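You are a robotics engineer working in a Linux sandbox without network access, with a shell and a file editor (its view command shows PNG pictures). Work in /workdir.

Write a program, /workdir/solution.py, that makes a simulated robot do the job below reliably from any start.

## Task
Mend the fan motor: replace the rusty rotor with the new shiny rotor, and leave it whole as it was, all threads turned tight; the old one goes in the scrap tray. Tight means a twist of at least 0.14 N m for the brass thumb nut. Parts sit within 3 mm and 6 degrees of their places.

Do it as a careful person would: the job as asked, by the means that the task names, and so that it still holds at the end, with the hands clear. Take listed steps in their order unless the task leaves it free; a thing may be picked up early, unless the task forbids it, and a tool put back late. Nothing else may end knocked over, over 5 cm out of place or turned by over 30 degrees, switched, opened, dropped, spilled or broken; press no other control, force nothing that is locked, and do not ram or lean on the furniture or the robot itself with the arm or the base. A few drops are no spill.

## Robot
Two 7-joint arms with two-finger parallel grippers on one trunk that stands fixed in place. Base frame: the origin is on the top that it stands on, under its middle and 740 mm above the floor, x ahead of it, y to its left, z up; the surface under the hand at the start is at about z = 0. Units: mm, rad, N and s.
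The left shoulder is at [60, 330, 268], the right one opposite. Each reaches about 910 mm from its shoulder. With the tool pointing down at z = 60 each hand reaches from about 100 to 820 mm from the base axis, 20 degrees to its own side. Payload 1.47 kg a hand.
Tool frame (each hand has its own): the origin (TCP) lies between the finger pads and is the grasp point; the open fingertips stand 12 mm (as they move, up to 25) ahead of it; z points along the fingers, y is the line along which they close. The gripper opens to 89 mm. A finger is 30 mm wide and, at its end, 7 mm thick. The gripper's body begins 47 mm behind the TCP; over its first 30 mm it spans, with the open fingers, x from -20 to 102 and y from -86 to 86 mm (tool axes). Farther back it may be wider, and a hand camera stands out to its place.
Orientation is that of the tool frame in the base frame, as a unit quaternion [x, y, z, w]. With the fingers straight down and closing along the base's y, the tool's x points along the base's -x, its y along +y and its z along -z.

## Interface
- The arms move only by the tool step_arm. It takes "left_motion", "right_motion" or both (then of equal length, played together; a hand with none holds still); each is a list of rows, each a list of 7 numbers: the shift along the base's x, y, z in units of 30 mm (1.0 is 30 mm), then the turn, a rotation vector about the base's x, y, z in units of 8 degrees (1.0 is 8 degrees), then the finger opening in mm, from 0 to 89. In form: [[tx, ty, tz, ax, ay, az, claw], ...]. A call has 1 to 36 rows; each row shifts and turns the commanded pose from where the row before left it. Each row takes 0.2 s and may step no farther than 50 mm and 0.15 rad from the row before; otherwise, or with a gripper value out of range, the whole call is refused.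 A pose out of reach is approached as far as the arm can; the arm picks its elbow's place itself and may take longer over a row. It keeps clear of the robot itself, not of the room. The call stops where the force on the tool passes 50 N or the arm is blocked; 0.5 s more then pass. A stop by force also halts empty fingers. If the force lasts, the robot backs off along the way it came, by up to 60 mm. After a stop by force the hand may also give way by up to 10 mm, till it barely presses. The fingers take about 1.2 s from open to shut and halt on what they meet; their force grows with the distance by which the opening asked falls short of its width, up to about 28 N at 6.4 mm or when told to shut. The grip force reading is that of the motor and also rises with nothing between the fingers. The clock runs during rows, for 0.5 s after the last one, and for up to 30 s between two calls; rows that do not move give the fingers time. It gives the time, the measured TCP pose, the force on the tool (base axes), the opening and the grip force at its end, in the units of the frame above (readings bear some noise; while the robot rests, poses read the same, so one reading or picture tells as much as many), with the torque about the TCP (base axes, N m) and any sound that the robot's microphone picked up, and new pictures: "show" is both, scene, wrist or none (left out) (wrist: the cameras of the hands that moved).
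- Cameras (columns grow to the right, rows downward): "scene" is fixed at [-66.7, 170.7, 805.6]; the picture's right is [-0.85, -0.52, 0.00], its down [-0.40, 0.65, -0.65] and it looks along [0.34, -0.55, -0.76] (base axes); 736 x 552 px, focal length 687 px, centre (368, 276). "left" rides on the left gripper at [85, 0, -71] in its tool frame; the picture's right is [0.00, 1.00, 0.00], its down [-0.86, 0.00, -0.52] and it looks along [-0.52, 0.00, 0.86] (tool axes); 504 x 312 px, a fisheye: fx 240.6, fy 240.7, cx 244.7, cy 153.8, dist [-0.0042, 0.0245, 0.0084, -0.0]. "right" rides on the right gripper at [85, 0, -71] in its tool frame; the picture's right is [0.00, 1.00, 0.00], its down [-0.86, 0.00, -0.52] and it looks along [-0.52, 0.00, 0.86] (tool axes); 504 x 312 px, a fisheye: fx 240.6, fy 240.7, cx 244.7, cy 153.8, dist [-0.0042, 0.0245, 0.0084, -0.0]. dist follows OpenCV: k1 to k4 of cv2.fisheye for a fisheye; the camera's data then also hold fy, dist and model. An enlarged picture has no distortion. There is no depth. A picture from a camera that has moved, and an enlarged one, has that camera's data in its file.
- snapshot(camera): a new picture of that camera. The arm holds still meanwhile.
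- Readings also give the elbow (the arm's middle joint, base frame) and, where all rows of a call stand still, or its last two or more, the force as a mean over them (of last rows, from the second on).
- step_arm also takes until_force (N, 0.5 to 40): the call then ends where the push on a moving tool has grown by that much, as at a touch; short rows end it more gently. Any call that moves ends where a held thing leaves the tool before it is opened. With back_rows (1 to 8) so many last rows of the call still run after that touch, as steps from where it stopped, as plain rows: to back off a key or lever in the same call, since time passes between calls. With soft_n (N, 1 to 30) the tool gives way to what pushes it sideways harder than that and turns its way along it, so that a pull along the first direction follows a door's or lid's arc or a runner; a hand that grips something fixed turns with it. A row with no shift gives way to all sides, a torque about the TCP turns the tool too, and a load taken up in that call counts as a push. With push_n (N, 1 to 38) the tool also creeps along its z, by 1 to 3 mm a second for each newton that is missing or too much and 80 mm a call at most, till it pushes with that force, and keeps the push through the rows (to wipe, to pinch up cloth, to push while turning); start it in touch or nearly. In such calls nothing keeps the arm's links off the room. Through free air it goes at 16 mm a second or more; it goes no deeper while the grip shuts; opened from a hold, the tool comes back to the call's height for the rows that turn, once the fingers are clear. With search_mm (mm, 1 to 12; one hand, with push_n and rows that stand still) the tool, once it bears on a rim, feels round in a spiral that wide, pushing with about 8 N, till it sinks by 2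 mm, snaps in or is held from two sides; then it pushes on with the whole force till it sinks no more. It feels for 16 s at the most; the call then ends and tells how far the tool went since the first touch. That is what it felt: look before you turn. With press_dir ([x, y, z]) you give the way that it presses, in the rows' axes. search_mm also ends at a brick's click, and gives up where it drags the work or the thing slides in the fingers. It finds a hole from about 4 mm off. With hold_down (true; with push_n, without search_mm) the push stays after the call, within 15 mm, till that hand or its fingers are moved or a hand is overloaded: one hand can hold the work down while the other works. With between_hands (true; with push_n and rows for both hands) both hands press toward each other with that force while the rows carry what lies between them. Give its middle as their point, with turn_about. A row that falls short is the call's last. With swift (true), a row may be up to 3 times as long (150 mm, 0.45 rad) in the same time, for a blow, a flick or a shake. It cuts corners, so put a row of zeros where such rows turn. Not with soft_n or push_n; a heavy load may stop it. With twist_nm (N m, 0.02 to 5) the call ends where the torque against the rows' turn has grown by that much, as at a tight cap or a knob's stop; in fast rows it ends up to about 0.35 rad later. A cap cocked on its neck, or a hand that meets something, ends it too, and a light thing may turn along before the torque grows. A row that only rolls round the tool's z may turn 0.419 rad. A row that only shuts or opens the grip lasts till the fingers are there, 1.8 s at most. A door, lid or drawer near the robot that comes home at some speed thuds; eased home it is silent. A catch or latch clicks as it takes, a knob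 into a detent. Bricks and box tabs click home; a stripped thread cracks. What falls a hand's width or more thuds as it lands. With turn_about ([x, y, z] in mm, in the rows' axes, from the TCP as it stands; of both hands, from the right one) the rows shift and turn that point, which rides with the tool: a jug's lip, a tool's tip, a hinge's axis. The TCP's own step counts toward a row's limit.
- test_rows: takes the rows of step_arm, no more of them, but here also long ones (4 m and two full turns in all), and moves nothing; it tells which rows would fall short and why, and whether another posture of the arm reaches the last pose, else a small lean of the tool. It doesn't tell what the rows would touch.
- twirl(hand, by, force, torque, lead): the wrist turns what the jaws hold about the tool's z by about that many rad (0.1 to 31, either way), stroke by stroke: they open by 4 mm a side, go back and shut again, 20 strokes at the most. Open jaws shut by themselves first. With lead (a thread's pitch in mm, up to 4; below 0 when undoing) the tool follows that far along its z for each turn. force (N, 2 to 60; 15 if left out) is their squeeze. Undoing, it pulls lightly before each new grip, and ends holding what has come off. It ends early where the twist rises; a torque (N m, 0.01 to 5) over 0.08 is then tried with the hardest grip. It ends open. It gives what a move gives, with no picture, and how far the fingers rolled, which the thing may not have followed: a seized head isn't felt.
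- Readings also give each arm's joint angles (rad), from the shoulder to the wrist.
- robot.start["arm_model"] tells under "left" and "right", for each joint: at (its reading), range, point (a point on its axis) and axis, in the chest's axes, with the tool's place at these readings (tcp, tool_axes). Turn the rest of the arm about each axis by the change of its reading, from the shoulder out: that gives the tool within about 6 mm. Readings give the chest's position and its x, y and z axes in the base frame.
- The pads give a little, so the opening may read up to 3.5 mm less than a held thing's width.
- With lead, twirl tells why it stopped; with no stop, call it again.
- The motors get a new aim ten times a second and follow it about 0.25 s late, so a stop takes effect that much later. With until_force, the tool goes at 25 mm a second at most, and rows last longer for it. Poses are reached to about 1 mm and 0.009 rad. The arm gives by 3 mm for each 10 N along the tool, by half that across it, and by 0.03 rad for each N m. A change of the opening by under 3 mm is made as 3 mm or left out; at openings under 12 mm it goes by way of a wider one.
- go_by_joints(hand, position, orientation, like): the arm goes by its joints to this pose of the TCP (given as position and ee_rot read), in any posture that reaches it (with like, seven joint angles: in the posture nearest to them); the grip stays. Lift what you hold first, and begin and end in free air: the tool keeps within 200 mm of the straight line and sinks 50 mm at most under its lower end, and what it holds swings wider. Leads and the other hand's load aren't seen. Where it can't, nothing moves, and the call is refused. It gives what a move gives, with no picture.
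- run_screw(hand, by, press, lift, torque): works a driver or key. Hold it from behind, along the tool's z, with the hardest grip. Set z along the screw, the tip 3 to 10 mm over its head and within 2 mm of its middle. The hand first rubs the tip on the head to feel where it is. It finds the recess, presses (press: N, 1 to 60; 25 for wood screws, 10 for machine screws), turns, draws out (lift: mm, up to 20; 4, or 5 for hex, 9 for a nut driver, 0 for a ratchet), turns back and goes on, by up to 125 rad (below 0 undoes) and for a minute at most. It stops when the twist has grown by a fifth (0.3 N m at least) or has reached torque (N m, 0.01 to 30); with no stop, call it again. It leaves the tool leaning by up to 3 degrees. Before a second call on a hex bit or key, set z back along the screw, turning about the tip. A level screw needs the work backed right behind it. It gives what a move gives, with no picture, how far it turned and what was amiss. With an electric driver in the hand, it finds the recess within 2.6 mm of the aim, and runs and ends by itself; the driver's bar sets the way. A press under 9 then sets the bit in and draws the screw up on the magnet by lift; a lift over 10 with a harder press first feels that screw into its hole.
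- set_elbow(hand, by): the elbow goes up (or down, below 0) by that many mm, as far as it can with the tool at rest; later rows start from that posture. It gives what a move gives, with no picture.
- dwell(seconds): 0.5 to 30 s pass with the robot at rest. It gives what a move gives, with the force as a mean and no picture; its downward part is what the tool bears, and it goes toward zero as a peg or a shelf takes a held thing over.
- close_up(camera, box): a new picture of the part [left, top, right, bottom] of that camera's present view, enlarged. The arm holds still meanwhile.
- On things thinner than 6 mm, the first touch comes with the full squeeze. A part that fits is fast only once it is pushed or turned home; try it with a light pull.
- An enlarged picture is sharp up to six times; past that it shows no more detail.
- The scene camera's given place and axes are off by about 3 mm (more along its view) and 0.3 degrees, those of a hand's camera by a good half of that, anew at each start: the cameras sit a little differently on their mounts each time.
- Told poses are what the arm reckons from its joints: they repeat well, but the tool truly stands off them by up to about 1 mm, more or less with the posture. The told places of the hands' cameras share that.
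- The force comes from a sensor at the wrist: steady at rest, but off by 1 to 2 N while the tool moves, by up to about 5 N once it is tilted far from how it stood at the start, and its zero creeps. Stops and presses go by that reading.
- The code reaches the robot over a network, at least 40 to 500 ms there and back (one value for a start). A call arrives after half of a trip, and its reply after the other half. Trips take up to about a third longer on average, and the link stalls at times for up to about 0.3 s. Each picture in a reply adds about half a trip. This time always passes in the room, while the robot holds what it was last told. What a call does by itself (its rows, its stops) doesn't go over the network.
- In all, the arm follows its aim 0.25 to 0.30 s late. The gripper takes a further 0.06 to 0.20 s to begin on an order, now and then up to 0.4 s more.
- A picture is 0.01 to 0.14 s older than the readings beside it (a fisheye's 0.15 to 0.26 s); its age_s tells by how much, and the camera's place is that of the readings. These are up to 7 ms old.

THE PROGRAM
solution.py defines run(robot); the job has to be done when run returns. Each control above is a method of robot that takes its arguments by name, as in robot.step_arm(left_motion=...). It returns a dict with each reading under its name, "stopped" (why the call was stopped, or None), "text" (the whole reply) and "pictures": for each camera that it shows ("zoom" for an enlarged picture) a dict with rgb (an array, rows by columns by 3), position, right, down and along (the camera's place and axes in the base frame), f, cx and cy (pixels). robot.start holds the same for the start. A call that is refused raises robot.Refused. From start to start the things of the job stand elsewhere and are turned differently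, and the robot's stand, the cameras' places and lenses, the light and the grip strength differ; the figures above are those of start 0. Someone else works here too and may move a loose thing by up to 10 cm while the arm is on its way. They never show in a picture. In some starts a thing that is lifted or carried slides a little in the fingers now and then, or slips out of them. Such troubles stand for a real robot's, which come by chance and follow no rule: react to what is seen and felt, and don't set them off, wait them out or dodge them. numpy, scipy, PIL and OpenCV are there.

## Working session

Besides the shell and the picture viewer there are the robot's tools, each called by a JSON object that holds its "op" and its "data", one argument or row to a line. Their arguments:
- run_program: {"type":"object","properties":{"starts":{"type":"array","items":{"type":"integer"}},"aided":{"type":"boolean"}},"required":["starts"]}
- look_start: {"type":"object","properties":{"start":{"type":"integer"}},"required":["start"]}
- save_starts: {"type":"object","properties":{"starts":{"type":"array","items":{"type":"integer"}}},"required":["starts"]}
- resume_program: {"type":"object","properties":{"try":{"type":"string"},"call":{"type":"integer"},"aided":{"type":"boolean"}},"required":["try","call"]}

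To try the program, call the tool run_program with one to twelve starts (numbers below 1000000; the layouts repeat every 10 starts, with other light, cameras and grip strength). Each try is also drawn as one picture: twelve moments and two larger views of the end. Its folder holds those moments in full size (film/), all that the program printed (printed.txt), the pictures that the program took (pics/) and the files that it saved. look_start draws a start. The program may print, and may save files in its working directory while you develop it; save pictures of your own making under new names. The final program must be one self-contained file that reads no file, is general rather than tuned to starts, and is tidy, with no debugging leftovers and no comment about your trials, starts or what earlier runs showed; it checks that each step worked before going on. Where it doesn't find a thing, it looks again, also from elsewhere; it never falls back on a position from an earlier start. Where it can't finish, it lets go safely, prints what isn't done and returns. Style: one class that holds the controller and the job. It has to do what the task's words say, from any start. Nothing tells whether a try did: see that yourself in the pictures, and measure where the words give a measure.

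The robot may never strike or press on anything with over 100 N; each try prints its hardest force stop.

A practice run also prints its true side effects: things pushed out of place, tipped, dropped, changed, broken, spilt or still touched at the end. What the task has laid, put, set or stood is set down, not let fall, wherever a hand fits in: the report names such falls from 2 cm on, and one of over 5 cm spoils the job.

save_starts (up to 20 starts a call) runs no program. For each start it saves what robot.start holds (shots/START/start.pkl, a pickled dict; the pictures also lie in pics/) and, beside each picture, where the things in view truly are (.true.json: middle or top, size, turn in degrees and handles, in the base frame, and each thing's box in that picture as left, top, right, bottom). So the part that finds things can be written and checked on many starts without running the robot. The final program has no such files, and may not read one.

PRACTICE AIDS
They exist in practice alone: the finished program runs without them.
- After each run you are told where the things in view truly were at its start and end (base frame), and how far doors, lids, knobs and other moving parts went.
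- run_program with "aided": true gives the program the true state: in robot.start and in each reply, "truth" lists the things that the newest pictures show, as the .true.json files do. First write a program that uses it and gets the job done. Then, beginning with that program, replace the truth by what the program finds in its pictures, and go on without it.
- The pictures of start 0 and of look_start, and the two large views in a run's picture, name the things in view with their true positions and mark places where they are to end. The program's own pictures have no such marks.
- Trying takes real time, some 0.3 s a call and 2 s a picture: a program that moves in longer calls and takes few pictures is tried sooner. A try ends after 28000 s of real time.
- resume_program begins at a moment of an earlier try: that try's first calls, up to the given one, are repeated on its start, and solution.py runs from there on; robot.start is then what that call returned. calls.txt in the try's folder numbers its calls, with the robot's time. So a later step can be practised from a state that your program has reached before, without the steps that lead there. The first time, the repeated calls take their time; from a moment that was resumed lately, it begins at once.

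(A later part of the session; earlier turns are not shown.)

```bash
cd /workdir && sed -n 680,1000p src/main.py; cat src/dev.py; cat mk.sh; cat tmp/edlib.py
```

```text
            for _ in range(2):
                place, part.rot, score = search(view, part.shape, at_height(lookout, 5), 130, 1.5, yaws, ruled_out)
                if score < 0.4:
                    break
                part.place = at_height(place, self.floor_at(place))
                self.travel(part.place)
                if self.sight(part, 12):
                    return
                ruled_out.append(place)
        raise RuntimeError(f'the {part.name} is not to be seen')

    def close_on(self, part):
        """Lowers the open fingers round the part and shuts them; tells whether they hold it."""
        tcp = part.place + part.grip * UP
        self.reach(at_height(tcp, self.aim[0][2]), pointing_down(yaw_of(self.aim[1])))
        if self.move(tcp, until_force=4):
            return False
        self.play([self.claw_row(0), self.row()])
        if not self.gripping(part):
            self.play([self.claw_row(part.opening)])
            return False
        here, facing = self.pose()
        self.held, self.hold = part, (facing.T @ (part.place - here) * [1, 0, 1], facing.T @ part.rot)
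        part.handled = True
        return True

    def release(self):
        part, self.held = self.held, None
        here, facing = self.pose()
        part.place, part.rot = here + facing @ self.hold[0], yawed(yaw_of(facing @ self.hold[1]))
        self.play([self.claw_row(part.opening), self.row()])

    def lift(self, distance):
        """Draws the held part straight up, and fails if it sticks."""
        height = self.aim[0][2] + distance
        for _ in range(3):
            if not self.move(at_height(self.aim[0], height), until_force=9):
                return
        raise RuntimeError(f'the {self.held.name} sticks')

    def take_from_motor(self, part):
        """Draws a part off the motor's axis, if it is there."""
        for attempt in range(2):
            self.visit_motor()
            part.place, part.rot = self.seat_of(part)
            self.claw = part.opening
            self.reach(at_height(part.place, self.LOOK_HEIGHT))
            if part.shape is not None and not self.sight(part, 4) and not attempt:
                continue
            self.remember_seat(part)
            if self.close_on(part):
                return self.lift(part.entry + 5)

    def pick_up(self, part):
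        """Takes a part from the rest or the table."""
        for _ in range(5):
            self.locate(part)
            heading = next((heading for least in (15, 6, 0, -10)
                            if (heading := self.choose_heading(part, part.place, least)) is not None), None)
            if heading is None:
                raise RuntimeError(f'the {part.name} is out of reach')
            self.claw = part.opening
            self.roll_to(heading)
            self.reach(at_height(part.place, self.LOOK_HEIGHT), pointing_down(heading))
            if self.move(part.place + (part.height + 40) * UP, until_force=5):
                continue
            if self.sight(part, 5) and self.close_on(part):
                return self.lift(25)
        raise RuntimeError(f'the {part.name} cannot be picked up')

    def fetch(self, part):
        """Gets the part into the hand, from the motor or from wherever it lies."""
        if part.in_motor:
            (self.unscrew if part.shape is NUT else self.take_from_motor)(part)
            part.in_motor, part.place = False, at_height(part.place, PLATE_TOP)
        if not self.held:
            self.pick_up(part)

    def put_aside(self, part):
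        """Sets the held part down: a rotor in a socket, any other on a free spot."""
        for _ in range(3):
            self.visit_rest()
            if part is self.new_rotor or part is self.old_rotor:
                if self.insert(part, (self.socket_places()[part is self.old_rotor], None), (-8, 8)):
                    return
                continue
            heading, place = self.choose_spot(part), part.spot
            tcp = place + part.grip * UP
            self.travel(place)
            self.roll_to(heading)
            self.reach(tcp + 45 * UP, pointing_down(heading), pace=35)
            if self.feel_down(tcp[2] - 15, 2.5) and self.pose()[0][2] < tcp[2] + 9:
                self.release()
                part.place[2] = place[2]
                return self.rise(self.TRAVEL_HEIGHT)
            self.clutter = np.vstack([self.clutter, at_height(place, 0)])
        raise RuntimeError(f'the {part.name} cannot be set down')

    def check_in_hand(self):
        """Measures how the held part sits between the fingers."""
        part, (here, facing) = self.held, self.pose()
        place, rot = here + facing @ self.hold[0], facing @ self.hold[1]
        view = self.look(place + part.shape[:, 2].mean() * UP, 2 * part.radius + 25)
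        place, rot, _, share = fit([view], part.shape, place, rot, (1, 1, 0, 0, 0, 0.03 * (part is self.cover)), 2)
        return facing.T @ (place - here) - self.hold[0], share

    def insert(self, part, seat, depths):
        """Lowers the held part toward a seat and lets go if it bears within depths over it; tells whether it did."""
        place, rot = seat
        heading = yaw_of(rot @ self.hold[1].T) if part is self.cover else self.outward(place)
        facing = pointing_down(heading)
        tcp = place - facing @ self.hold[0]
        self.roll_to(heading)
        self.reach(at_height(tcp, self.TRAVEL_HEIGHT - 5), facing)
        self.reach(tcp + (part.entry + 15) * UP)
        for attempt in range(3):
            touched = self.feel_down(tcp[2] + depths[0] - 2, 4)
            short = self.pose()[0][2] - tcp[2]
            if touched and depths[0] < short < depths[1] and apart(self.pose()[0], tcp) < 4.5:
                self.release()
                self.move(at_height(self.aim[0], self.LOOK_HEIGHT), pace=20)
                return True
            if short < depths[1] or attempt == 2 or apart(self.pose()[0], tcp) > 3:
                break
            self.play([self.row()] * 2, push_n=4, search_mm=3)
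            self.move(self.aim[0] + 0.5 * UP)
        self.lift(part.entry + 12 - short)
        return False

    def take_off(self, part):
        self.fetch(part)
        self.put_aside(part)

    def cover_is_on(self):
        """Tells whether the cover's ears are on the studs."""
        cover, (place, rot) = self.cover, self.seat_of(self.cover)
        cover.place, cover.rot = place, rot
        return self.sight(cover, 4) and apart(cover.place, place) < 2.5 and abs(yaw_of(cover.rot @ rot.T)) < 4

    def put_on(self, part):
        """Sets a part into its seat; a nut only onto the start of its thread."""
        for _ in range(4):
            if part.in_motor:
                self.take_off(part)
            self.pick_up(part)
            for _ in range(2):
                self.visit_motor()
                self.check_in_hand()
                part.in_motor = self.insert(part, self.seat_of(part), (2.5, 7) if part.shape is NUT else (-2, 2))
                if part.in_motor:
                    break
            else:
                self.put_aside(part)
            if part.in_motor and (part is not self.cover or self.cover_is_on()):
                return
        raise RuntimeError(f'the {part.name} does not go on')

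    def recover(self, part):
        """Frees the fingers after a slip, and notes where to look for the part first."""
        self.held, here = None, self.pose()[0]
        self.play([self.claw_row(part.opening), self.row()])
        self.move(at_height(here, max(here[2], self.TRAVEL_HEIGHT)), pace=25)
        part.in_motor = apart(here, self.seat_of(part)[0]) < 15
        part.place = at_height(here, self.floor_at(here))

    # ---- the nuts

    def stroke_range(self, nut):
        """How far the hand can roll to either side at the nut."""
        tcp, middle = nut.place + nut.grip * UP, self.outward(nut.place)
        for half in (140, 120, 100, 80, 60):
            if self.in_reach([(tcp, pointing_down(middle + twist)) for twist in (0, -half, 0, half)]):
                return half
        raise RuntimeError(f'the hand cannot turn at the {nut.name}')

    def grip_on_stud(self, nut, height, way):
        """Grips a nut that sits this high over its seat, ready to turn it that way; gives the stroke, or 0."""
        nut.place, self.claw = self.seat_of(nut)[0] + height * UP, nut.opening
        self.reach(at_height(nut.place, self.LOOK_HEIGHT), pointing_down(self.outward(nut.place)), pace=25)
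        half = self.stroke_range(nut)
        if not self.sight(nut, 4):
            return 0
        self.remember_seat(nut)
        self.roll_to(self.outward(nut.place) - way * half)
        self.tare()
        return 2 * way * half * self.close_on(nut)

    def stroke(self, nut, degrees, **guards):
        """Turns the nut, leading it along its thread; tells whether the turn was stopped."""
        lead = self.PITCH * degrees / 360 + np.sign(degrees) * self.PRELOAD
        self.held = nut
        return self.play([self.claw_row(0), self.row(lead * UP), *self.roll_rows(degrees), self.row()], **guards)

    def regrip(self, nut, twist):
        """Lets go of the nut and rolls around it, to this twist from the wrist's middle."""
        self.held, shift = None, nut.place + nut.grip * UP - self.aim[0]
        self.play([self.claw_row(nut.opening - 2), self.row(shift), *self.roll_rows(twist - self.twist())])
        self.tare()

    def unscrew(self, nut):
        """Turns a nut till it no longer holds the hand down, and lifts it off, if it is on its stud."""
        for _ in range(3):
            self.visit_motor()
            degrees = self.grip_on_stud(nut, 3 * nut.handled, 1)
            if degrees:
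                break
        else:
            return
        for _ in range(int(11 * 360 / degrees)):
            self.stroke(nut, degrees)
            nut.place = nut.place + self.PITCH * degrees / 360 * UP
            if self.load()[2] > -1.6 and not self.move(self.aim[0] + 14 * UP, pace=3, until_force=5):
                return
            self.regrip(nut, -degrees / 2)
        raise RuntimeError(f'the {nut.name} does not come off')

    def run_down(self, nut):
        """Turns a nut down from the start of its thread; tells whether it went all the way and is tight."""
        degrees, turns = self.grip_on_stud(nut, nut.place[2] - NUT_SEAT, -1), 0
        for _ in range(int(13 * 360 / -degrees) if degrees else 0):
            stopped = self.stroke(nut, degrees, twist_nm=0.12)
            gain = (-degrees / 2 - self.twist()) / 360
            turns += gain
            nut.place[2] = max(nut.place[2] - self.PITCH * gain, NUT_SEAT + 1)
            if stopped and turns > 4 and self.tighten(nut):
                return True
            self.regrip(nut, -degrees / 2)
        return False

    def tighten(self, nut):
        """Turns a seated nut on in small steps; tells whether it took well over the twist asked for."""
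        self.regrip(nut, 45)
        self.play([self.claw_row(0), self.row()])
        twists = [0]
        while len(twists) < 20 and sorted(twists)[-2:][0] < 1.6 * self.TIGHT:
            self.play(self.roll_rows(-4), twist_nm=0.35)
            twists.append(self.load()[5])
        self.play([self.claw_row(nut.opening), self.row()])
        return sorted(twists)[-2] > 1.3 * self.TIGHT

    def screw_on(self, nut):
        for _ in range(3):
            self.put_on(nut)
            tight = self.run_down(nut)
            self.move(at_height(self.aim[0], self.LOOK_HEIGHT), pace=20)
            if tight:
                return
        raise RuntimeError(f'the {nut.name} does not get tight')

    # ---- the rusty rotor

    def scrap(self, rotor):
        """Stands the rotor's foot in the tray and leans it over, pivoting in the pads, till it lies."""
        rotor.seat = self.new_rotor.seat = at_height(self.cover.seat[0], ROTOR_SEAT), np.eye(3)
        self.fetch(rotor)
        self.visit_tray()
        place, rot = self.tray
        length, lean = 107, np.radians(20)
        plans = []
        for way in (rot[:, 0], -rot[:, 0]):
            for flip in (0, 180):
                heading = np.degrees(np.arctan2(way[1], way[0])) + flip
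                facing = turn(np.cross(UP, way) * lean) @ pointing_down(heading)
                foot = place - 60 * way + TRAY_FLOOR * UP - 8 * facing[:, 2]
                path = [foot + (length * np.sin(a) + 6 * min((a - lean) / 0.2, 1)) * way
                        + max(length * np.cos(a) + 4 * np.sin(a), (length - 21) * np.cos(a) + 22 * np.sin(a)) * UP
                        for a in np.radians(np.arange(20, 81, 4))]
                plans.append((abs(wrap(heading - self.outward(place))), heading, facing, path))
        for _, heading, facing, path in sorted(plans, key=lambda plan: plan[0]):
            above = at_height(path[0], 200)
            if self.in_reach([(self.aim[0], pointing_down(heading)), (above, facing), (path[0], facing),
                              (path[-1], facing), (at_height(path[-1], 200), facing)]):
                break
        else:
            raise RuntimeError('the tray is out of reach')
        self.roll_to(heading)
        self.reach(above, facing, pace=20)
        self.reach(path[0] + 45 * UP, pace=25)
        self.feel_down(path[0][2] - 10, 1.5)
        self.play([self.row(b - a) for a, b in zip([self.aim[0], *path[1:]], path[1:])], until_force=12)
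        self.release()
        self.move(at_height(self.aim[0], 200), pace=25)
        self.move(at_height(place, self.TRAVEL_HEIGHT), pointing_down(heading))
        self.roll_to(self.outward(place))
        search(self.look(place, 220), LYING_ROTOR, place, 80, 2, np.arange(0, 180, 10))

    # ---- the whole job

    def persist(self, step, part):
        """Runs a step, and takes it up again whenever the part slips out of the fingers."""
        for _ in range(8):
            try:
                return step(part)
            except InterruptedError as slip:
                print(slip)
                self.recover(part)
        raise RuntimeError(f'the {part.name} keeps slipping out of the fingers')

    def run(self):
        steps = [('take off', self.take_off, part) for part in (*self.nuts, self.cover, self.spacer)]
        steps += [('scrap', self.scrap, self.old_rotor)]
        steps += [('fit', self.put_on, part) for part in (self.new_rotor, self.spacer, self.cover)]
        steps += [('screw on', self.screw_on, nut) for nut in reversed(self.nuts)]
        self.survey()
        self.calibrate()
        self.study_rest()
        self.plan_spots()
        while steps:
            self.persist(*steps[0][1:])
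            del steps[0]
        self.visit_motor()


def run(robot):
    FanMotorJob(robot).run()


# ======================= development wrapper (never in the final file) =======================
import functools, traceback, time as _time, pickle as _pickle
np.set_printoptions(precision=2, suppress=True, linewidth=250)
_LOG = open('log.txt', 'w', buffering=1)
def _w(*a): print(*a, file=_LOG)
def _f(x):
    if isinstance(x, SimpleNamespace): return getattr(x, 'name', 'view')
    if isinstance(x, np.ndarray):
        if x.shape == (3, 3): return 'yaw%.1f/tilt%.1f' % (yaw_of(x), np.degrees(np.arccos(min(1, abs(x[2, 2])))))
        return str(x) if x.size < 8 else 'arr%d' % len(x)
    if isinstance(x, (tuple, list)): return '(' + ' '.join(_f(v) for v in x) + ')' if len(x) < 8 else 'list%d' % len(x)
    if isinstance(x, (float, np.floating)): return '%.2f' % x
    return str(x)[:40]
class _Proxy:
    def __init__(s, robot):
        s.r = robot; s.start = robot.start; s.Refused = robot.Refused; s.n = 0; s.truth = {}; s.job = None; s.t0 = _time.time()
        s.note_truth(robot.start)
    def note_truth(s, r):
        seen = {}
        for t in r.get('truth') or []:
            if 'centre' in t and t['name'] not in ('blue work t-shirt',):
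                seen.setdefault(t['name'], []).append((*[int(v) for v in t['centre']], int(t.get('yaw', 0)), t.get('tilt')))
        for k, v in seen.items():
            if not set(v) <= set(s.truth.get(k, [])):
                _w('        T', k, ' '.join(str(x).replace(' ', '') for x in v)); s.truth[k] = v
    def __getattr__(s, name):
        def call(**kw):
            try: r = getattr(s.r, name)(**kw)
            except s.Refused as e:
                _w('      REFUSED', name, str(e)[:300]); raise
            s.n += 1; h = s.job.hand
            extra = {k: v for k, v in kw.items() if k in ('until_force', 'twist_nm', 'push_n', 'search_mm', 'box', 'by')}
            rows = kw.get(h + '_motion')
            if name == 'test_rows': _w('   %3d test' % s.n, r['text'][:160].replace('\n', ' '))
            elif name == 'dwell': pass
            elif name in ('snapshot', 'close_up'): _w('   %3d' % s.n, name, kw.get('box', ''))
            else:
                R = Rotation.from_quat(r[h + '_ee_rot']).as_matrix()
                txt = [l for l in r['text'].split('\n') if not l.startswith(('left_', 'right_', 'chest', 't:', 'stops so far', 'truth')) and l.strip() and 'joints allow' not in l]
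                _w('   %3d %s%s t%.1f r%.0f' % (s.n, name[:4], len(rows) if rows else '', r['t'], _time.time() - s.t0), np.array(r[h + '_position']), _f(R), 'F', np.array(r[h + '_contact_force']), 'T', np.array(r[h + '_ft_torque']), 'op', r[h + '_opening'], r[h + '_grip_force'], 'q3 %.2f' % r[h + '_joint angles'][2], extra or '', ' | '.join(txt)[:330])
            s.note_truth(r)
            return r
        return call
def _trace(fn, name, skip=0, enter=False):
    @functools.wraps(fn)
    def g(*a, **k):
        if enter: _w('==', name, *[_f(x) for x in a[skip:]])
        out = fn(*a, **k)
        if out is not None: _w('      ->', name, *([] if enter else [_f(x) for x in a[skip:][:3]]), '=>', _f(out))
        return out
    return g
search = _trace(search, 'search', 1); fit = _trace(fit, 'fit', 1)
for _n in ('locate fetch insert put_on run_down take_off cover_is_on plan_spots grip_on_stud choose_heading survey calibrate study_rest choose_spot sight close_on release take_from_motor pick_up put_aside check_in_hand lower_into put_in_motor stroke_range unscrew screw_on tighten scrap visit_motor visit_rest recover'.split()):
    if hasattr(FanMotorJob, _n): setattr(FanMotorJob, _n, _trace(getattr(FanMotorJob, _n), _n, 1, True))
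_note = FanMotorJob.note
def _note2(self, reply, aim=None):
    try: _note(self, reply, aim)
    finally:
        if aim is not None: _E.write('%d %s\n' % (self.robot.n, ' '.join('%.2f' % v for v in (*(self.pose()[0] - aim[0]), *np.degrees(rotvec_of(self.pose()[1] @ aim[1].T))))))
        if self.held is not None and self.hold is not None:
            here, facing = self.pose(); p = here + facing @ self.hold[0]
            key = {'nut': 'brass thumb nut', 'cover': 'motor end cover', 'spacer': 'nylon spacer'}.get(self.held.name.split()[-1], self.held.name)
            ts = [t for t in reply.get('truth') or [] if t['name'] == key and 'centre' in t]
            if ts:
                t = min(ts, key=lambda t: np.linalg.norm(np.array(t['centre']) - p))
                _H.write('%d %s %s tilt %s\n' % (self.robot.n, self.held.name, np.round(facing.T @ (np.array(t['centre']) - p) + [0, 0, self.held.height / 2], 1), t.get('tilt')))
FanMotorJob.note = _note2
_E = open('err.txt', 'w', buffering=1); _H = open('hold.txt', 'w', buffering=1)
import copy as _copy
_STATES = {}; _RESUME = None
def _keep(name):
    fn = getattr(FanMotorJob, name)
    def g(self, *a, **k):
        _STATES.setdefault((self.robot.n, name, a[0].name if a else ''), _pickle.dumps({k_: v for k_, v in vars(self).items() if k_ not in ('robot', 'reply')}))
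        return fn(self, *a, **k)
    setattr(FanMotorJob, name, g)
for _n in 'take_off put_aside scrap put_on pick_up insert run_down recover'.split(): _keep(_n)
def _slim(start):
    return {k: ({c: {**p, 'rgb': np.zeros(p['rgb'].shape, np.uint8)} for c, p in v.items()} if k == 'pictures' else v) for k, v in start.items() if k != 'truth'}
def run(robot):
    p = _Proxy(robot); p.job = FanMotorJob(p)
    if _RESUME:
        import base64, zlib
        p.n, state, p.start = _pickle.loads(zlib.decompress(base64.b64decode(_RESUME)))
        vars(p.job).update(_pickle.loads(state))
        fresh = FanMotorJob(p)
        for a, b in zip(p.job.parts, fresh.parts):
            for k, v in vars(b).items():
                if k not in ('place', 'rot', 'seat', 'spot', 'in_motor', 'handled'): setattr(a, k, v)
    try: p.job.run()
    except Exception:
        _w(traceback.format_exc()); print(traceback.format_exc().strip().split('\n')[-1])
    print('calls', p.n, 't', p.job.reply['t'], 'real', round(_time.time() - p.t0))
    _pickle.dump((_STATES, _slim(p.start)), open('states.pkl', 'wb'))
#!/bin/bash
cd /workdir
if [ "$1" = final ]; then cp src/main.py solution.py; else cat src/main.py src/dev.py > solution.py; fi
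python -m py_compile solution.py && wc -l solution.py
s = open('/workdir/src/main.py').read()
def rep(a, b, n=1):
    global s
    assert s.count(a) == n, (s.count(a), a)
    s = s.replace(a, b)
def between(a, b, new):
    global s
    i = s.index(a); j = s.index(b, i)
    s = s[:i] + new + s[j:]
def save():
    compile(s, 'main', 'exec'); open('/workdir/src/main.py', 'w').write(s)
```

```bash
cd /workdir; cat mkres.py; cat zp.py; cat ev.sh lg.sh; ls runs | tail -30; nproc
```

```text
"""mkres.py RUN CALL experiment.py : builds solution.py that resumes with the job's state at that call"""
import sys, pickle, zlib, base64
states, start = pickle.load(open(f'runs/{sys.argv[1]}/states.pkl', 'rb'))
if len(sys.argv) < 3: print(' '.join('%d:%s(%s)' % k for k in states)); sys.exit()
n = int(sys.argv[2]); key = [k for k in states if k[0] == n][0]
blob = base64.b64encode(zlib.compress(pickle.dumps((n, states[key], start)), 9))
open('solution.py', 'w').write(open('src/main.py').read() + open('src/dev.py').read() + f'_RESUME = {blob!r}\n' + open(sys.argv[3]).read())
print(key, len(blob))
"""zp.py run call [call..] -> paths of the pictures taken by these calls"""
import sys,re,glob
def pics(run):
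    z=sorted(glob.glob(f'runs/{run}/pics/*zoom.png'),key=lambda p:int(p.split('/')[-1].split('_')[0]))
    n=[int(l.split()[0]) for l in open(f'runs/{run}/log.txt') if re.match(r'\s*\d+ close_up',l)]
    return dict(zip(n,z))
def after(run,pat):
    """calls of the close_ups that precede log lines matching pat"""
    out=[];n=None
    for l in open(f'runs/{run}/log.txt'):
        if re.match(r'\s*\d+ close_up',l): n=int(l.split()[0])
        if re.search(pat,l): out.append((n,l))
    return out
if __name__=='__main__':
    P=pics(sys.argv[1]); print(*[P[int(c)] for c in sys.argv[2:]])
#!/bin/bash
# ev.sh rundir : compact list of notable events
python - "$1" <<'P'
import sys,re
n=0; out=[]
for l in open(f'runs/{sys.argv[1]}/log.txt'):
    w=l.split()
    if not w: continue
    if w[0].isdigit(): n=int(w[0])
    if w[0]=='==' and w[1] in('sight','insert','close_on','recover','tighten','grip_on_stud'): cur={w[1]:' '.join(w[2:5])[:18]}; last={**globals().get('last',{}),**cur}
    if w[0]=='==' and w[1]=='recover': out.append(f'{n}:SLIP {last["recover"]}')
    if w[0]=='->' and w[-1]=='False': out.append(f'{n}:{w[1]}-({last.get(w[1],"").split("(")[0].strip()})')
    if 'search_mm' in l: out.append(f'{n}:spiral')
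    if 'REFUSED' in l: out.append(f'{n}:REFUSED')
    if 'heard' in l: out.append(f'{n}:'+re.search(r'heard: \w+',l).group(0))
    if 'out of reach' in l and ' test ' not in l: out.append(f'{n}:short')
prev=None
for l in open(f'runs/{sys.argv[1]}/hold.txt'):
    m=re.match(r'(\d+) (.*) \[(.*)\] tilt (\w+)',l); v=[float(x) for x in m[3].split()]
    big=(abs(v[0])>2.2 or abs(v[1])>2.2 or abs(v[2])>2.5 or int(m[4])>3) and max(map(abs,v))<30 and 'rusty' not in m[2]
    if big and prev!=m[2]: out.append(f'{m[1]}:HOLD {m[2]} {v} t{m[4]}')
    prev=m[2] if big else None
print(sys.argv[1],' | '.join(sorted(out,key=lambda s:int(s.split(':')[0]))))
P
#!/bin/bash
# lg.sh run from-call to-call [exclude] [width]
awk -v a=$2 -v b=$3 '{ if ($1 ~ /^[0-9]+$/) n=$1; if (n>=a && n<=b) print }' runs/$1/log.txt | sed -E "s/ +/ /g; s/\[ /[/g; s/ \]/]/g; s/ r[0-9]+ / /; s/ t[0-9]+\.[0-9] / /; s/ q3 [-0-9.]+//; s/stopped in row ([0-9]+) \((right|left) hand\): the force on the tool changed.*/TOUCH\1/; s/\{'until_force': ([0-9.]+)\}/uf\1/; s/\/tilt0.0//g; s/brass thumb //; s/motor end //" | grep -v -E "${4:-^$}" | cut -c1-${5:-170}
015_start42
015_start43
015_start44
015_start45
015_start46
015_start47
015_start48
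015_start49
016_start50
016_start51
016_start52
016_start53
016_start54
016_start55
016_start56
016_start57
016_start58
016_start59
017_start41
017_start45
017_start48
017_start49
017_start60
017_start61
017_start62
017_start63
017_start64
017_start66
017_start67
017_start69
2
```

```bash
cd /workdir && for s in 41 61 62; do echo "--- $s"; a=$(awk '{ if ($1 ~ /^[0-9]+$/) n=$1; if ($0 ~ /== scrap/) {print n; exit} }' runs/017_start$s/log.txt); ./lg.sh 017_start$s $a $((a+28)) 'close_up|test|search arr42' 200; done
```

```text
--- 41
 141 step8 [359.4 -339. 279.7] yaw-1.8 F [0.4 -0.3 -0.2] T [0.05 0.05 0.01] op 27.9 0.2 
== scrap rusty rotor
== fetch rusty rotor
== take_from_motor rusty rotor
== visit_motor
 142 go_b [189.2 -60.7 280.4] yaw64.4/tilt0.1 F [0. -0.4 -0.4] T [0.06 0. 0.01] op 27.9 0.0 
 -> fit arr42 [189.43 -61.05 0.] yaw89.0 => ([189.58 -60.82 0.] yaw89.0 [-1.18 0.56 2.93 0. -0. -0.] 0.95)
 145 step2 [189.6 -60.9 197.4] yaw64.4/tilt0.1 F [-0.1 -0.7 -0.1] T [0.1 -0.02 0.01] op 24.9 0.0 
== close_on rusty rotor
 146 step1 [189.5 -61.2 197.3] yaw64.4/tilt0.1 F [0. -0.3 -0.1] T [0.06 -0.01 0.01] op 24.9 0.0 
 147 step1 [189.3 -61.2 154.8] yaw64.4/tilt0.1 F [0.3 -0.4 0.] T [0.06 0.03 0.01] op 24.9 0.1 uf4 
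 148 step2 [189.3 -61.2 154.9] yaw64.4/tilt0.1 F [0.2 -0.2 0.] T [0.05 0.03 0.02] op 7.6 28.0 
 -> close_on => True
 149 step2 [189.8 -61.1 215.7] yaw64.4/tilt0.1 F [0. -0.1 -3.] T [0.02 -0.02 0.01] op 7.6 27.6 uf9 
 T rusty rotor (190,-61,163,-91,0)
 150 step2 [189.7 -61.3 279.5] yaw64.4/tilt0.1 F [0.1 0. -3.3] T [0. 0.01 0.] op 7.6 28.3 
 T rusty rotor (190,-61,227,-91,0)
 151 go_b [249. -379.4 279.3] yaw-14.6/tilt0.3 F [0.1 -0.1 -2.9] T [0.02 0.01 0.] op 7.6 27.6 
 T rusty rotor (250,-379,227,-170,0)
 -> fit arr28 [248.27 -379.42 0.] yaw96.1 => ([249.28 -377.11 0.] yaw96.2 [-1.18 0.56 2.93 0. -0. -0.] 0.54)
 155 step3 [249.1 -378.9 279.6] yaw-83.8/tilt0.2 F [0.1 -0.2 -2.9] T [0.03 0.01 0.01] op 7.6 27.5 
 T rusty rotor (249,-380,227,121,0)
 156 step5 [251.2 -397.8 200.5] yaw-84.0/tilt19.7 F [-0.9 -0.3 -2.9] T [0.11 -0.13 0.05] op 7.6 27.9 
 T rusty rotor (253,-416,151,122,19)
 157 step2 [250.7 -397.5 159.3] yaw-84.1/tilt19.9 F [-0.5 0. -2.8] T [0.07 -0.07 0.04] op 7.6 28.1 
 T rusty rotor (252,-416,110,122,20)
 158 step14 [250.8 -397.3 116.8] yaw-84.1/tilt20.0 F [-0.9 -0.2 -2.5] T [0.03 -0.13 0.05] op 7.6 28.2 uf1.5 TOUCH13
 T rusty rotor (252,-410,66,122,7)
 159 step15 [251.3 -388. 115.4] yaw-84.2/tilt20.5 F [-0.3 0.1 -3.] T [0.04 -0.05 0.02] op 7.6 27.7 uf12 TOUCH2
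 T rusty rotor (253,-404,66,122,14)
== release
 160 step2 [251.2 -388. 115.4] yaw-84.2/tilt20.5 F [-0.4 -0.4 -0.1] T [0.05 -0.06 0.02] op 26.0 0.1 
 T rusty rotor (255,-351,26,180,90)
 T scrap tray (250,-374,16,-84,0)
 161 step4 [251.2 -388.3 200.] yaw-84.2/tilt20.4 F [-0.5 -0.2 -0.4] T [0.01 -0.08 0.03] op 26.0 0.1 
 162 step3 [248.8 -377.7 280.6] yaw-83.8/tilt0.1 F [0.1 -0.7 -0.2] T [0.11 0.01 0.] op 26.0 0.1 
 163 step3 [249.2 -377.7 280.3] yaw-13.9/tilt0.2 F [0. 0.2 -0.1] T [-0.02 -0.01 0.] op 26.0 0.1 
 -> search arr22 [249.28 -377.11 0.] 80 => ([253.28 -371.11 0.] yaw90.0 0.54)
== put_on shiny rotor
== pick_up shiny rotor
== locate shiny rotor
 166 go_b [203. 103.8 280.1] yaw71.7/tilt0.1 F [0.1 -0.5 0.1] T [0.08 0. 0.01] op 26.0 0.0 
== sight shiny rotor 12
 -> search arr40 [203.16 102.86 12.] 12 => ([203.16 101.26 12.] yaw0.0 0.95)
 -> fit arr40 [203.16 101.26 12.] yaw0.0 => ([203.1 101.69 12.] yaw0.0 [-1.18 0.56 2.93 0. -0. -0.] 0.55)
 -> sight => True
== choose_heading shiny rotor [203.1 101.69 12.] 15
== choose_heading shiny rotor [203.1 101.69 12.] 6
 -> choose_heading => 86.66
--- 61
 140 step8 [379.9 -450.4 279.6] yaw-65.4/tilt0.1 F [0.2 -0.3 0.2] T [0.05 0.03 0.] op 28.0 0.0 
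== scrap rusty rotor
== fetch rusty rotor
== take_from_motor rusty rotor
== visit_motor
 141 go_b [189.5 -60.5 279.4] yaw64.2/tilt0.2 F [0.2 -0.3 0.3] T [0.05 0.02 0.] op 28.0 0.0 
 -> fit arr42 [189.55 -60.74 0.] yaw88.8 => ([189.53 -60.4 0.] yaw88.8 [0.07 -0.02 -1.3 0. -0. -0.] 0.95)
 144 step2 [189.6 -60.4 197.2] yaw64.2/tilt0.3 F [0.2 -0.2 0.5] T [0.04 0.03 0.01] op 24.8 0.2 
== close_on rusty rotor
 145 step1 [189.3 -60.5 197.3] yaw64.3/tilt0.3 F [0.3 -0.3 0.4] T [0.05 0.03 0.] op 24.8 0.0 
 146 step1 [189.3 -60.3 155.4] yaw64.3/tilt0.4 F [0.1 -0.2 0.6] T [0.04 0.01 -0.01] op 24.8 0.1 uf4 
 147 step2 [189.3 -60.3 155.1] yaw64.3/tilt0.4 F [0.2 -0.3 0.5] T [0.04 0.01 -0.01] op 7.6 27.2 
 -> close_on => True
 148 step2 [189.2 -60.6 216.4] yaw64.3/tilt0.5 F [0.2 -0.1 -2.6] T [0.02 0.03 -0.01] op 7.6 27.8 uf9 
 T rusty rotor (189,-60,164,-91,0)
 149 step2 [189.7 -61.2 280.2] yaw64.3/tilt0.4 F [0.2 -0.2 -2.7] T [0.03 0.03 -0.01] op 7.6 28.0 
 T rusty rotor (190,-61,228,-91,0)
 150 go_b [246.4 -378.8 279.6] yaw-14.6/tilt0.2 F [0.3 -0.4 -2.4] T [0.07 0.03 -0.01] op 7.6 27.6 
 T rusty rotor (246,-379,227,-170,0)
 T rusty rotor (247,-379,227,-170,0)
 -> fit arr28 [246.43 -378.88 0.] yaw95.9 => ([249.12 -376.96 0.] yaw96.0 [0.07 -0.02 -1.3 0. -0. -0.] 0.50)
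 154 step3 [246.7 -378.3 279.6] yaw-84.0/tilt0.3 F [0.2 -0.2 -2.7] T [0.05 0.04 0.] op 7.6 27.9 
 T rusty rotor (247,-378,227,121,0)
 155 step5 [251.9 -396.9 199.6] yaw-84.2/tilt20.1 F [0.4 -0.4 -2.2] T [0.17 0.07 -0.02] op 7.6 28.1 
 T rusty rotor (254,-415,150,122,20)
 156 step2 [251.3 -397.6 158.5] yaw-84.2/tilt20.0 F [0.4 -0.5 -2.] T [0.2 0.07 -0.03] op 7.6 27.4 
 T rusty rotor (253,-415,109,122,19)
 157 step14 [251.6 -397.5 117.4] yaw-84.2/tilt20.1 F [0.3 -0.3 -1.9] T [0.13 0.07 -0.03] op 7.6 27.7 uf1.5 TOUCH13
 T rusty rotor (253,-408,67,122,6)
 158 step15 [251.8 -391.5 116.7] yaw-84.4/tilt20.6 F [0.3 -0.4 -2.2] T [0.14 0.05 -0.01] op 7.6 27.7 uf12 TOUCH2
 T rusty rotor (253,-405,67,122,11)
== release
 159 step2 [251.7 -391.4 116.6] yaw-84.3/tilt20.6 F [0.4 -0.5 0.8] T [0.12 0.07 -0.02] op 26.0 0.0 
 T rusty rotor (253,-343,29,172,83)
 T scrap tray (250,-375,16,-84,0)
 160 step4 [251.5 -391.6 200.4] yaw-84.3/tilt20.6 F [0.6 -0.5 0.3] T [0.09 0.08 -0.03] op 26.0 0.0 
 161 step3 [248.7 -377.5 280.3] yaw-83.8/tilt0.2 F [0.2 -0.2 0.3] T [0.04 0.03 -0.01] op 26.0 0.2 
 162 step3 [249.1 -377.3 280.1] yaw-13.6/tilt0.2 F [0.1 -0.2 0.5] T [0.05 0.03 0.] op 26.0 0.0 
 -> search arr22 [249.12 -376.96 0.] 80 => ([253.12 -364.96 0.] yaw90.0 0.61)
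== put_on shiny rotor
== pick_up shiny rotor
== locate shiny rotor
 165 go_b [202. 102.6 280.3] yaw71.8 F [0.3 -0.2 0.3] T [0.05 0.05 -0.01] op 26.0 0.1 
== sight shiny rotor 12
 -> search arr40 [201.33 102.98 12.] 12 => ([202.93 101.38 12.] yaw0.0 0.95)
 -> fit arr40 [202.93 101.38 12.] yaw0.0 => ([203.02 101.95 12.] yaw0.0 [0.07 -0.02 -1.3 0. -0. -0.] 0.65)
 -> sight => True
== choose_heading shiny rotor [203.02 101.95 12.] 15
== choose_heading shiny rotor [203.02 101.95 12.] 6
 -> choose_heading => 101.68
--- 62
 140 step7 [179.8 40.9 279.7] yaw71.9/tilt0.1 F [-0.2 0.1 -0.3] T [0. -0.03 0.] op 27.7 0.0 
== scrap rusty rotor
== fetch rusty rotor
== take_from_motor rusty rotor
== visit_motor
 141 go_b [260.9 -284.5 279.8] yaw12.7/tilt0.1 F [0.2 0.7 -0.2] T [-0.09 0.04 0.] op 27.7 0.1 
 -> fit arr42 [260.95 -283.95 0.] yaw94.9 => ([260.82 -284.18 0.] yaw94.9 [-0.36 1.23 0.41 -0. 0. 0.] 0.88)
 144 step2 [261.6 -282.9 198.] yaw12.9/tilt0.1 F [-0.4 0.4 -0.4] T [-0.04 -0.04 -0.01] op 27.7 0.1 
== close_on rusty rotor
 145 step1 [261.4 -282.8 197.9] yaw12.9/tilt0.1 F [-0.3 0.5 0.] T [-0.06 -0.04 0.] op 27.7 0.0 
 146 step1 [261.1 -282.7 155.9] yaw12.9/tilt0.2 F [0.1 0.3 0.2] T [-0.03 0.01 0.] op 27.7 0.1 uf4 
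 147 step2 [261.2 -282.8 156.] yaw12.9/tilt0.1 F [0.2 0. 0.2] T [-0.02 0.01 -0.01] op 7.6 28.0 
 T rusty rotor (261,-283,103,-85,0)
 -> close_on => True
 148 step2 [261.6 -282.8 216.9] yaw12.9/tilt0.1 F [0.2 0.6 -3.1] T [-0.07 0.03 0.] op 7.6 27.8 uf9 
 T rusty rotor (262,-283,164,-86,0)
 149 step2 [261.2 -282.8 280.4] yaw12.9/tilt0.2 F [0.1 0.8 -2.9] T [-0.09 0.01 0.] op 7.6 27.9 
 T rusty rotor (261,-283,227,-86,0)
 150 go_b [271.2 -521.6 280.4] yaw-41.9/tilt0.2 F [-0.1 0.7 -3.] T [-0.07 -0.01 0.] op 7.6 28.1 
 T rusty rotor (271,-522,227,-141,0)
 T rusty rotor (271,-521,227,-141,0)
 -> fit arr28 [270.89 -521.36 0.] yaw99.7 => ([268.63 -518.59 0.] yaw99.5 [-0.36 1.23 0.41 -0. 0. 0.] 0.50)
 154 step2 [270.8 -521.3 280.4] yaw-80.6/tilt0.2 F [-0.5 0.3 -2.7] T [-0.03 -0.07 0.] op 7.6 27.7 
 T rusty rotor (271,-521,227,-179,0)
 155 step5 [271.9 -538.3 199.1] yaw-80.6/tilt19.7 F [0.2 0.6 -2.7] T [0.02 0.04 -0.01] op 7.6 28.1 
 T rusty rotor (274,-556,149,-179,18)
 156 step2 [271.5 -538. 158.5] yaw-80.6/tilt19.8 F [0.2 0.3 -3.] T [0.04 0.04 0.] op 7.6 28.1 
 T rusty rotor (274,-555,108,-180,18)
 157 step14 [271.9 -538.1 114.8] yaw-80.6/tilt19.8 F [-0.2 0.8 -2.3] T [0. 0.01 0.] op 7.6 27.8 uf1.5 TOUCH13
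 T rusty rotor (274,-555,64,180,18)
 158 step15 [259.8 -465.4 49.7] yaw-80.8/tilt20.2 F [0.5 1.6 2.4] T [-0.2 0.01 0.01] op 7.6 28.4 uf12 
 T rusty rotor (266,-504,27,-171,87)
== release
 159 step2 [259.4 -465.5 49.8] yaw-80.6/tilt20.0 F [-0.1 0.4 -0.1] T [-0.04 -0.01 0.] op 26.3 0.0 
 T rusty rotor (265,-503,26,-171,90)
 160 step7 [259.8 -466.1 199.8] yaw-80.6/tilt20.1 F [-0.3 0.5 -0.1] T [-0.06 -0.04 0.01] op 26.3 0.1 
 161 step3 [268.7 -520.1 279.9] yaw-80.8/tilt0.4 F [0.2 -0.3 0.6] T [0.07 0.01 -0.01] op 26.3 0.2 
 162 step2 [268.3 -520.2 279.9] yaw-41.9/tilt0.3 F [0. 0.2 -0.3] T [0. 0. 0.] op 26.3 0.1 
 -> search arr22 [268.63 -518.59 0.] 80 => ([270.63 -528.59 0.] yaw100.0 0.64)
== put_on shiny rotor
== pick_up shiny rotor
== locate shiny rotor
 165 go_b [268.2 -53.4 280.3] yaw53.1/tilt0.3 F [-0.2 0.6 -0.3] T [-0.07 -0.04 0.] op 26.3 0.1 
== sight shiny rotor 12
 -> search arr40 [267.75 -52.69 12.] 12 => ([267.75 -54.29 12.] yaw0.0 0.92)
 -> fit arr40 [267.75 -54.29 12.] yaw0.0 => ([268.27 -53.73 12.] yaw0.0 [-0.36 1.23 0.41 -0. 0. 0.] 0.60)
 -> sight => True
== choose_heading shiny rotor [268.27 -53.73 12.] 15
== choose_heading shiny rotor [268.27 -53.73 12.] 6
 -> choose_heading => 172.99
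```

```bash
cd /workdir && cat ins.py; python ins.py $(ls runs | grep 017_) | cut -c1-210 | head -120; cat tmp/t5.py; cat tmp/t6.py | head -40
```

```text
import sys,re
for run in sys.argv[1:]:
    L=open(f'runs/{run}/log.txt').read().split('\n'); H={}
    for l in open(f'runs/{run}/hold.txt'):
        m=re.match(r'(\d+) (.*) \[(.*)\] tilt (\w+)',l); H[int(m[1])]=' '.join(m[3].split())+' t'+m[4]
    cur=None; chk=''
    for l in L:
        if '-> check_in_hand' in l: chk=re.sub(r'\s+',' ',l.split('=>')[1])
        m=re.match(r'== insert (.*?) \(\[(.*?)\]',l)
        if m:
            z=float(m[2].split()[2])+{'rotor':115,'spacer':31.4,'cover':55,'nut':28}[m[1].split()[-1]]; cur=[run[-2:],m[1].split()[-1],'sock' if z==127 else chk]; first=True; continue
        if cur:
            m=re.match(r'\s*(\d+) step\d+ \S+ \S+ \[(.*?)\]',l)
            if m and "'until_force': 4" in l:
                if first: cur.append(f'#{m[1]} hold({H.get(int(m[1])-1)})'); first=False
                cur.append('%.1f'%(float(m[2].split()[2])-z)+('' if 'stopped' in l else 'free'))
            if 'search_mm' in l: cur.append('S')
            if '-> insert' in l:
                if len(cur)>5 or '-a' in sys.argv[0] or l.split()[-1]!='True': print(*cur,l.split()[-1])
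                cur=None
45 rotor  ([ 1.77 0.43 -0. ] 0.42) #183 hold(-0.8 -0.2 4.3 t1) 3.8 S 3.7 S 3.4 False
45 rotor  ([ 2.39 -0.11 -0. ] 0.45) #198 hold(-0.3 -0.3 3.6 t1) 3.3 S 3.1 S 3.4 False
45 rotor sock #215 hold(1.3 -0.5 4.8 t2) 21.7 S 4.0 True
45 rotor  ([ 0.76 -0.37 -0.01] 0.45) #241 hold(-2.4 0.2 4.3 t1) 17.2 S 4.8 S 4.8 False
45 rotor  ([ 2.41 -0.15 -0.02] 0.45) #256 hold(-1. 0.4 4.3 t3) 17.2 S 4.7 S 4.5 False
45 rotor sock #271 hold(-1.3 0. 8.8 t2) 8.6 S 8.1 False
45 rotor sock #283 hold(-2.3 0.2 8.4 t1) 8.1 S 7.9 True
45 rotor  ([ 1.15 -0.05 -0. ] 0.33) #327 hold(-3.1 -0.1 8. t1) 22.3 S 7.9 False
45 rotor  ([ 2.57 0.16 -0. ] 0.40) #339 hold(-2.5 0.1 7.8 t3) 20.4 S 7.7 False
45 rotor sock #351 hold(-3.1 -0.3 8. t2) 23.9 S 7.7 True
45 rotor  ([-0.01 -0.33 0. ] 0.35) #377 hold(-3.9 -0.7 7.3 t1) 23.7 S 7.1 False
45 rotor  ([2.11 0.03 0. ] 0.38) #389 hold(-2.4 -0.6 7.5 t4) 24.0 S 7.1 False
45 rotor sock #401 hold(-2.1 -0.1 9.8 t3) 27.6 S 27.4 S 27.1 False
45 rotor sock #416 hold(-5.9 0.4 9.3 t2) 27.2 S 26.8 S 26.5 False
45 rotor sock #431 hold(-5.8 -0.2 11.3 t2) 29.3 S 28.8 False
48 nut  ([0.17 0.08 0. ] 0.64) #275 hold(-0.1 0.1 0.5 t0) 8.7 S 4.8 True
61 cover  ([ 0.77 -0.22 0. ] 0.55) #233 hold(0.1 -0.2 -0.6 t1) 34.8 S 0.6 True
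64 rotor  ([0.82 0.07 0. ] 0.15) #183 hold(-1.3 0.4 6.2 t1) 6.7 S 6.7 S 6.3 False
64 rotor  ([2.35 0.22 0. ] 0.35) #198 hold(-2. -0.2 6.3 t1) 6.2 S 6.2 S 6.0 False
64 rotor sock #213 hold(-1.9 0.4 5.5 t2) 23.8 S 23.5 S 5.2 True
64 cover  ([0.06 0.08 0. ] 0.28) #319 hold(-0.3 -0.3 0.2 t0) 35.3 S 35.0 S 1.0 True
64 cover  ([-0.06 0.04 -0. ] 0.57) #371 hold(-0.4 -0.3 -0.8 t0) 33.3 S -0.9 True
64 nut  ([-0.17 -0.24 -0. ] 0.60) #458 hold(0.5 0.4 -0.6 t0) 8.0 S 4.6 True
67 cover  ([-0.36 0.05 -0. ] 0.64) #297 hold(-0.4 0.5 0. t0) 0.0free False
67 cover  ([-0.66 -0.02 -0.01] 0.68) #306 hold(0.4 0. 0.1 t0) 34.7 S 31.7 S -1.1 True
67 nut  ([0.64 0.15 0. ] 0.62) #339 hold(0.6 0.2 -0.4 t0) 8.0 S 3.6 True
69 rotor  ([ 2.73 0.12 -0. ] 0.62) #185 hold(0.1 0.7 2.8 t2) 17.7 S 2.0 S 1.8 False
69 rotor  ([ 2.13 0.13 -0. ] 0.62) #200 hold(0.1 -0.2 2.3 t2) 1.9 S 1.6 S 1.4 False
69 rotor  ([ 0.91 -0.1 -0. ] 0.78) #239 hold(-1.8 -0.2 1.7 t0) 1.8 S 1.7 S 1.8 False
69 rotor  ([ 0.71 0.21 -0. ] 0.78) #254 hold(-1.7 1.1 1.7 t0) 11.3 S 1.5 True
69 cover  ([-0.19 -0.21 0. ] 0.25) #313 hold(0.1 0.4 0.5 t0) 35.3 S 0.1 True
69 nut  ([ 0.14 -0.3 0. ] 0.71) #387 hold(-0.4 0.9 -0.5 t1) 8.3 S 5.1 True
69 nut  ([-0.62 -0.14 0. ] 0.64) #449 hold(-0.5 -0. -0.7 t0) 7.8 S 3.9 True
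import pickle,sys,time; sys.path[:0]=['.','src']
from main import *; from util import grid
ims=[]
for s in (0,1,2,3,4,5,6,8,9):
    S=pickle.load(open(f'data/state{s}.pkl','rb'))
    vs=[make_view(v,S['mount']) for v in S['views']]
    J=FanMotorJob(SimpleNamespace(start=S['start'])); J.hand=S['hand']; J.motor,J.rest,J.tray=S['motor'],S['rest'],S['tray']
    J.new_rotor.place,J.new_rotor.in_motor=S['rotor'],False
    J.sockets=[J.rest[1].T@(at_height(p,12)-J.rest[0]) for p in (S['rotor'],S['socket'])]
    J.clutter=clutter(vs[:2],(300,J.motor[0][1]),(320,760))
    J.in_reach=lambda p:True
    g=level_grid(np.array([280,S['motor'][0][1]+60,0]),(90,240),2.8)
    im=np.nan_to_num(colours(vs[0 if S['hand']=='left' else 1],g)-12).clip(0,255).astype(np.uint8)
    px=lambda p: tuple(((p-g[0,0])[:2]/2.8).astype(int)[::-1].tolist())
    for p in J.clutter: cv2.circle(im,px(p),0,(255,0,255))
    t=time.time()
    try: J.plan_spots()
    except RuntimeError as e: print(s,e); ims.append(im[::-1,::-1]); continue
    for part,c in zip((*J.nuts,J.cover,J.spacer),((255,255,0),(255,128,0),(0,255,0),(0,255,255))):
        h=J.choose_spot(part); p=part.spot; part.place,part.in_motor,part.handled=p,False,True; part.rot=yawed(h+yaw_of(J.motor[1])-J.outward(J.motor[0]))
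        print(p.round(),round(h-J.outward(p)),round(float(J.leeway(p))),end=' | ')
        for x,r,_ in part.discs: cv2.circle(im,px(p+x*part.rot[:,0]),int(r/2.8),c,-1)
    print(s,round(time.time()-t,1))
    ims.append(im[::-1,::-1])
grid(ims,3,'tmp/m.png')
import sys,os,pickle; sys.path[:0]=['.','src']
from main import *; from util import *; from zp import *
def mount(run):
    st,_=pickle.load(open(f'runs/{run}/states.pkl','rb')); return pickle.loads(next(iter(st.values())))['mount']
def parse(l,k=0):
    m=re.findall(r'\[\s*([-\d.]+)\s+([-\d.]+)\s+([-\d.]+)\s*\] yaw([-\d.]+)',l)[k]; return np.array(m[:3],float),yawed(float(m[3]))
if __name__=='__main__':
  runs=[d for d in sorted(os.listdir('runs')) if d.startswith('017')]
  D=[]
  for d in runs:
    n,l=[x for x in after(d,r'fit arr28') if x[0]][0]; D.append((make_view(load(pics(d)[n]),mount(d)),*parse(l)))
  for L,W,z,wall in ((180,130,32,32),(180,130,32,0),(182,132,31,0),(184,134,31,0),(180,130,30,0),(178,128,32,0)):
    r=[fit([v],box(L,W,z,RED,wall=wall,count=(8,6)),p,R,(4,4,0,0,0,.05),6) for v,p,R in D]
    print(L,W,z,wall,np.array([x[3] for x in r]))
```

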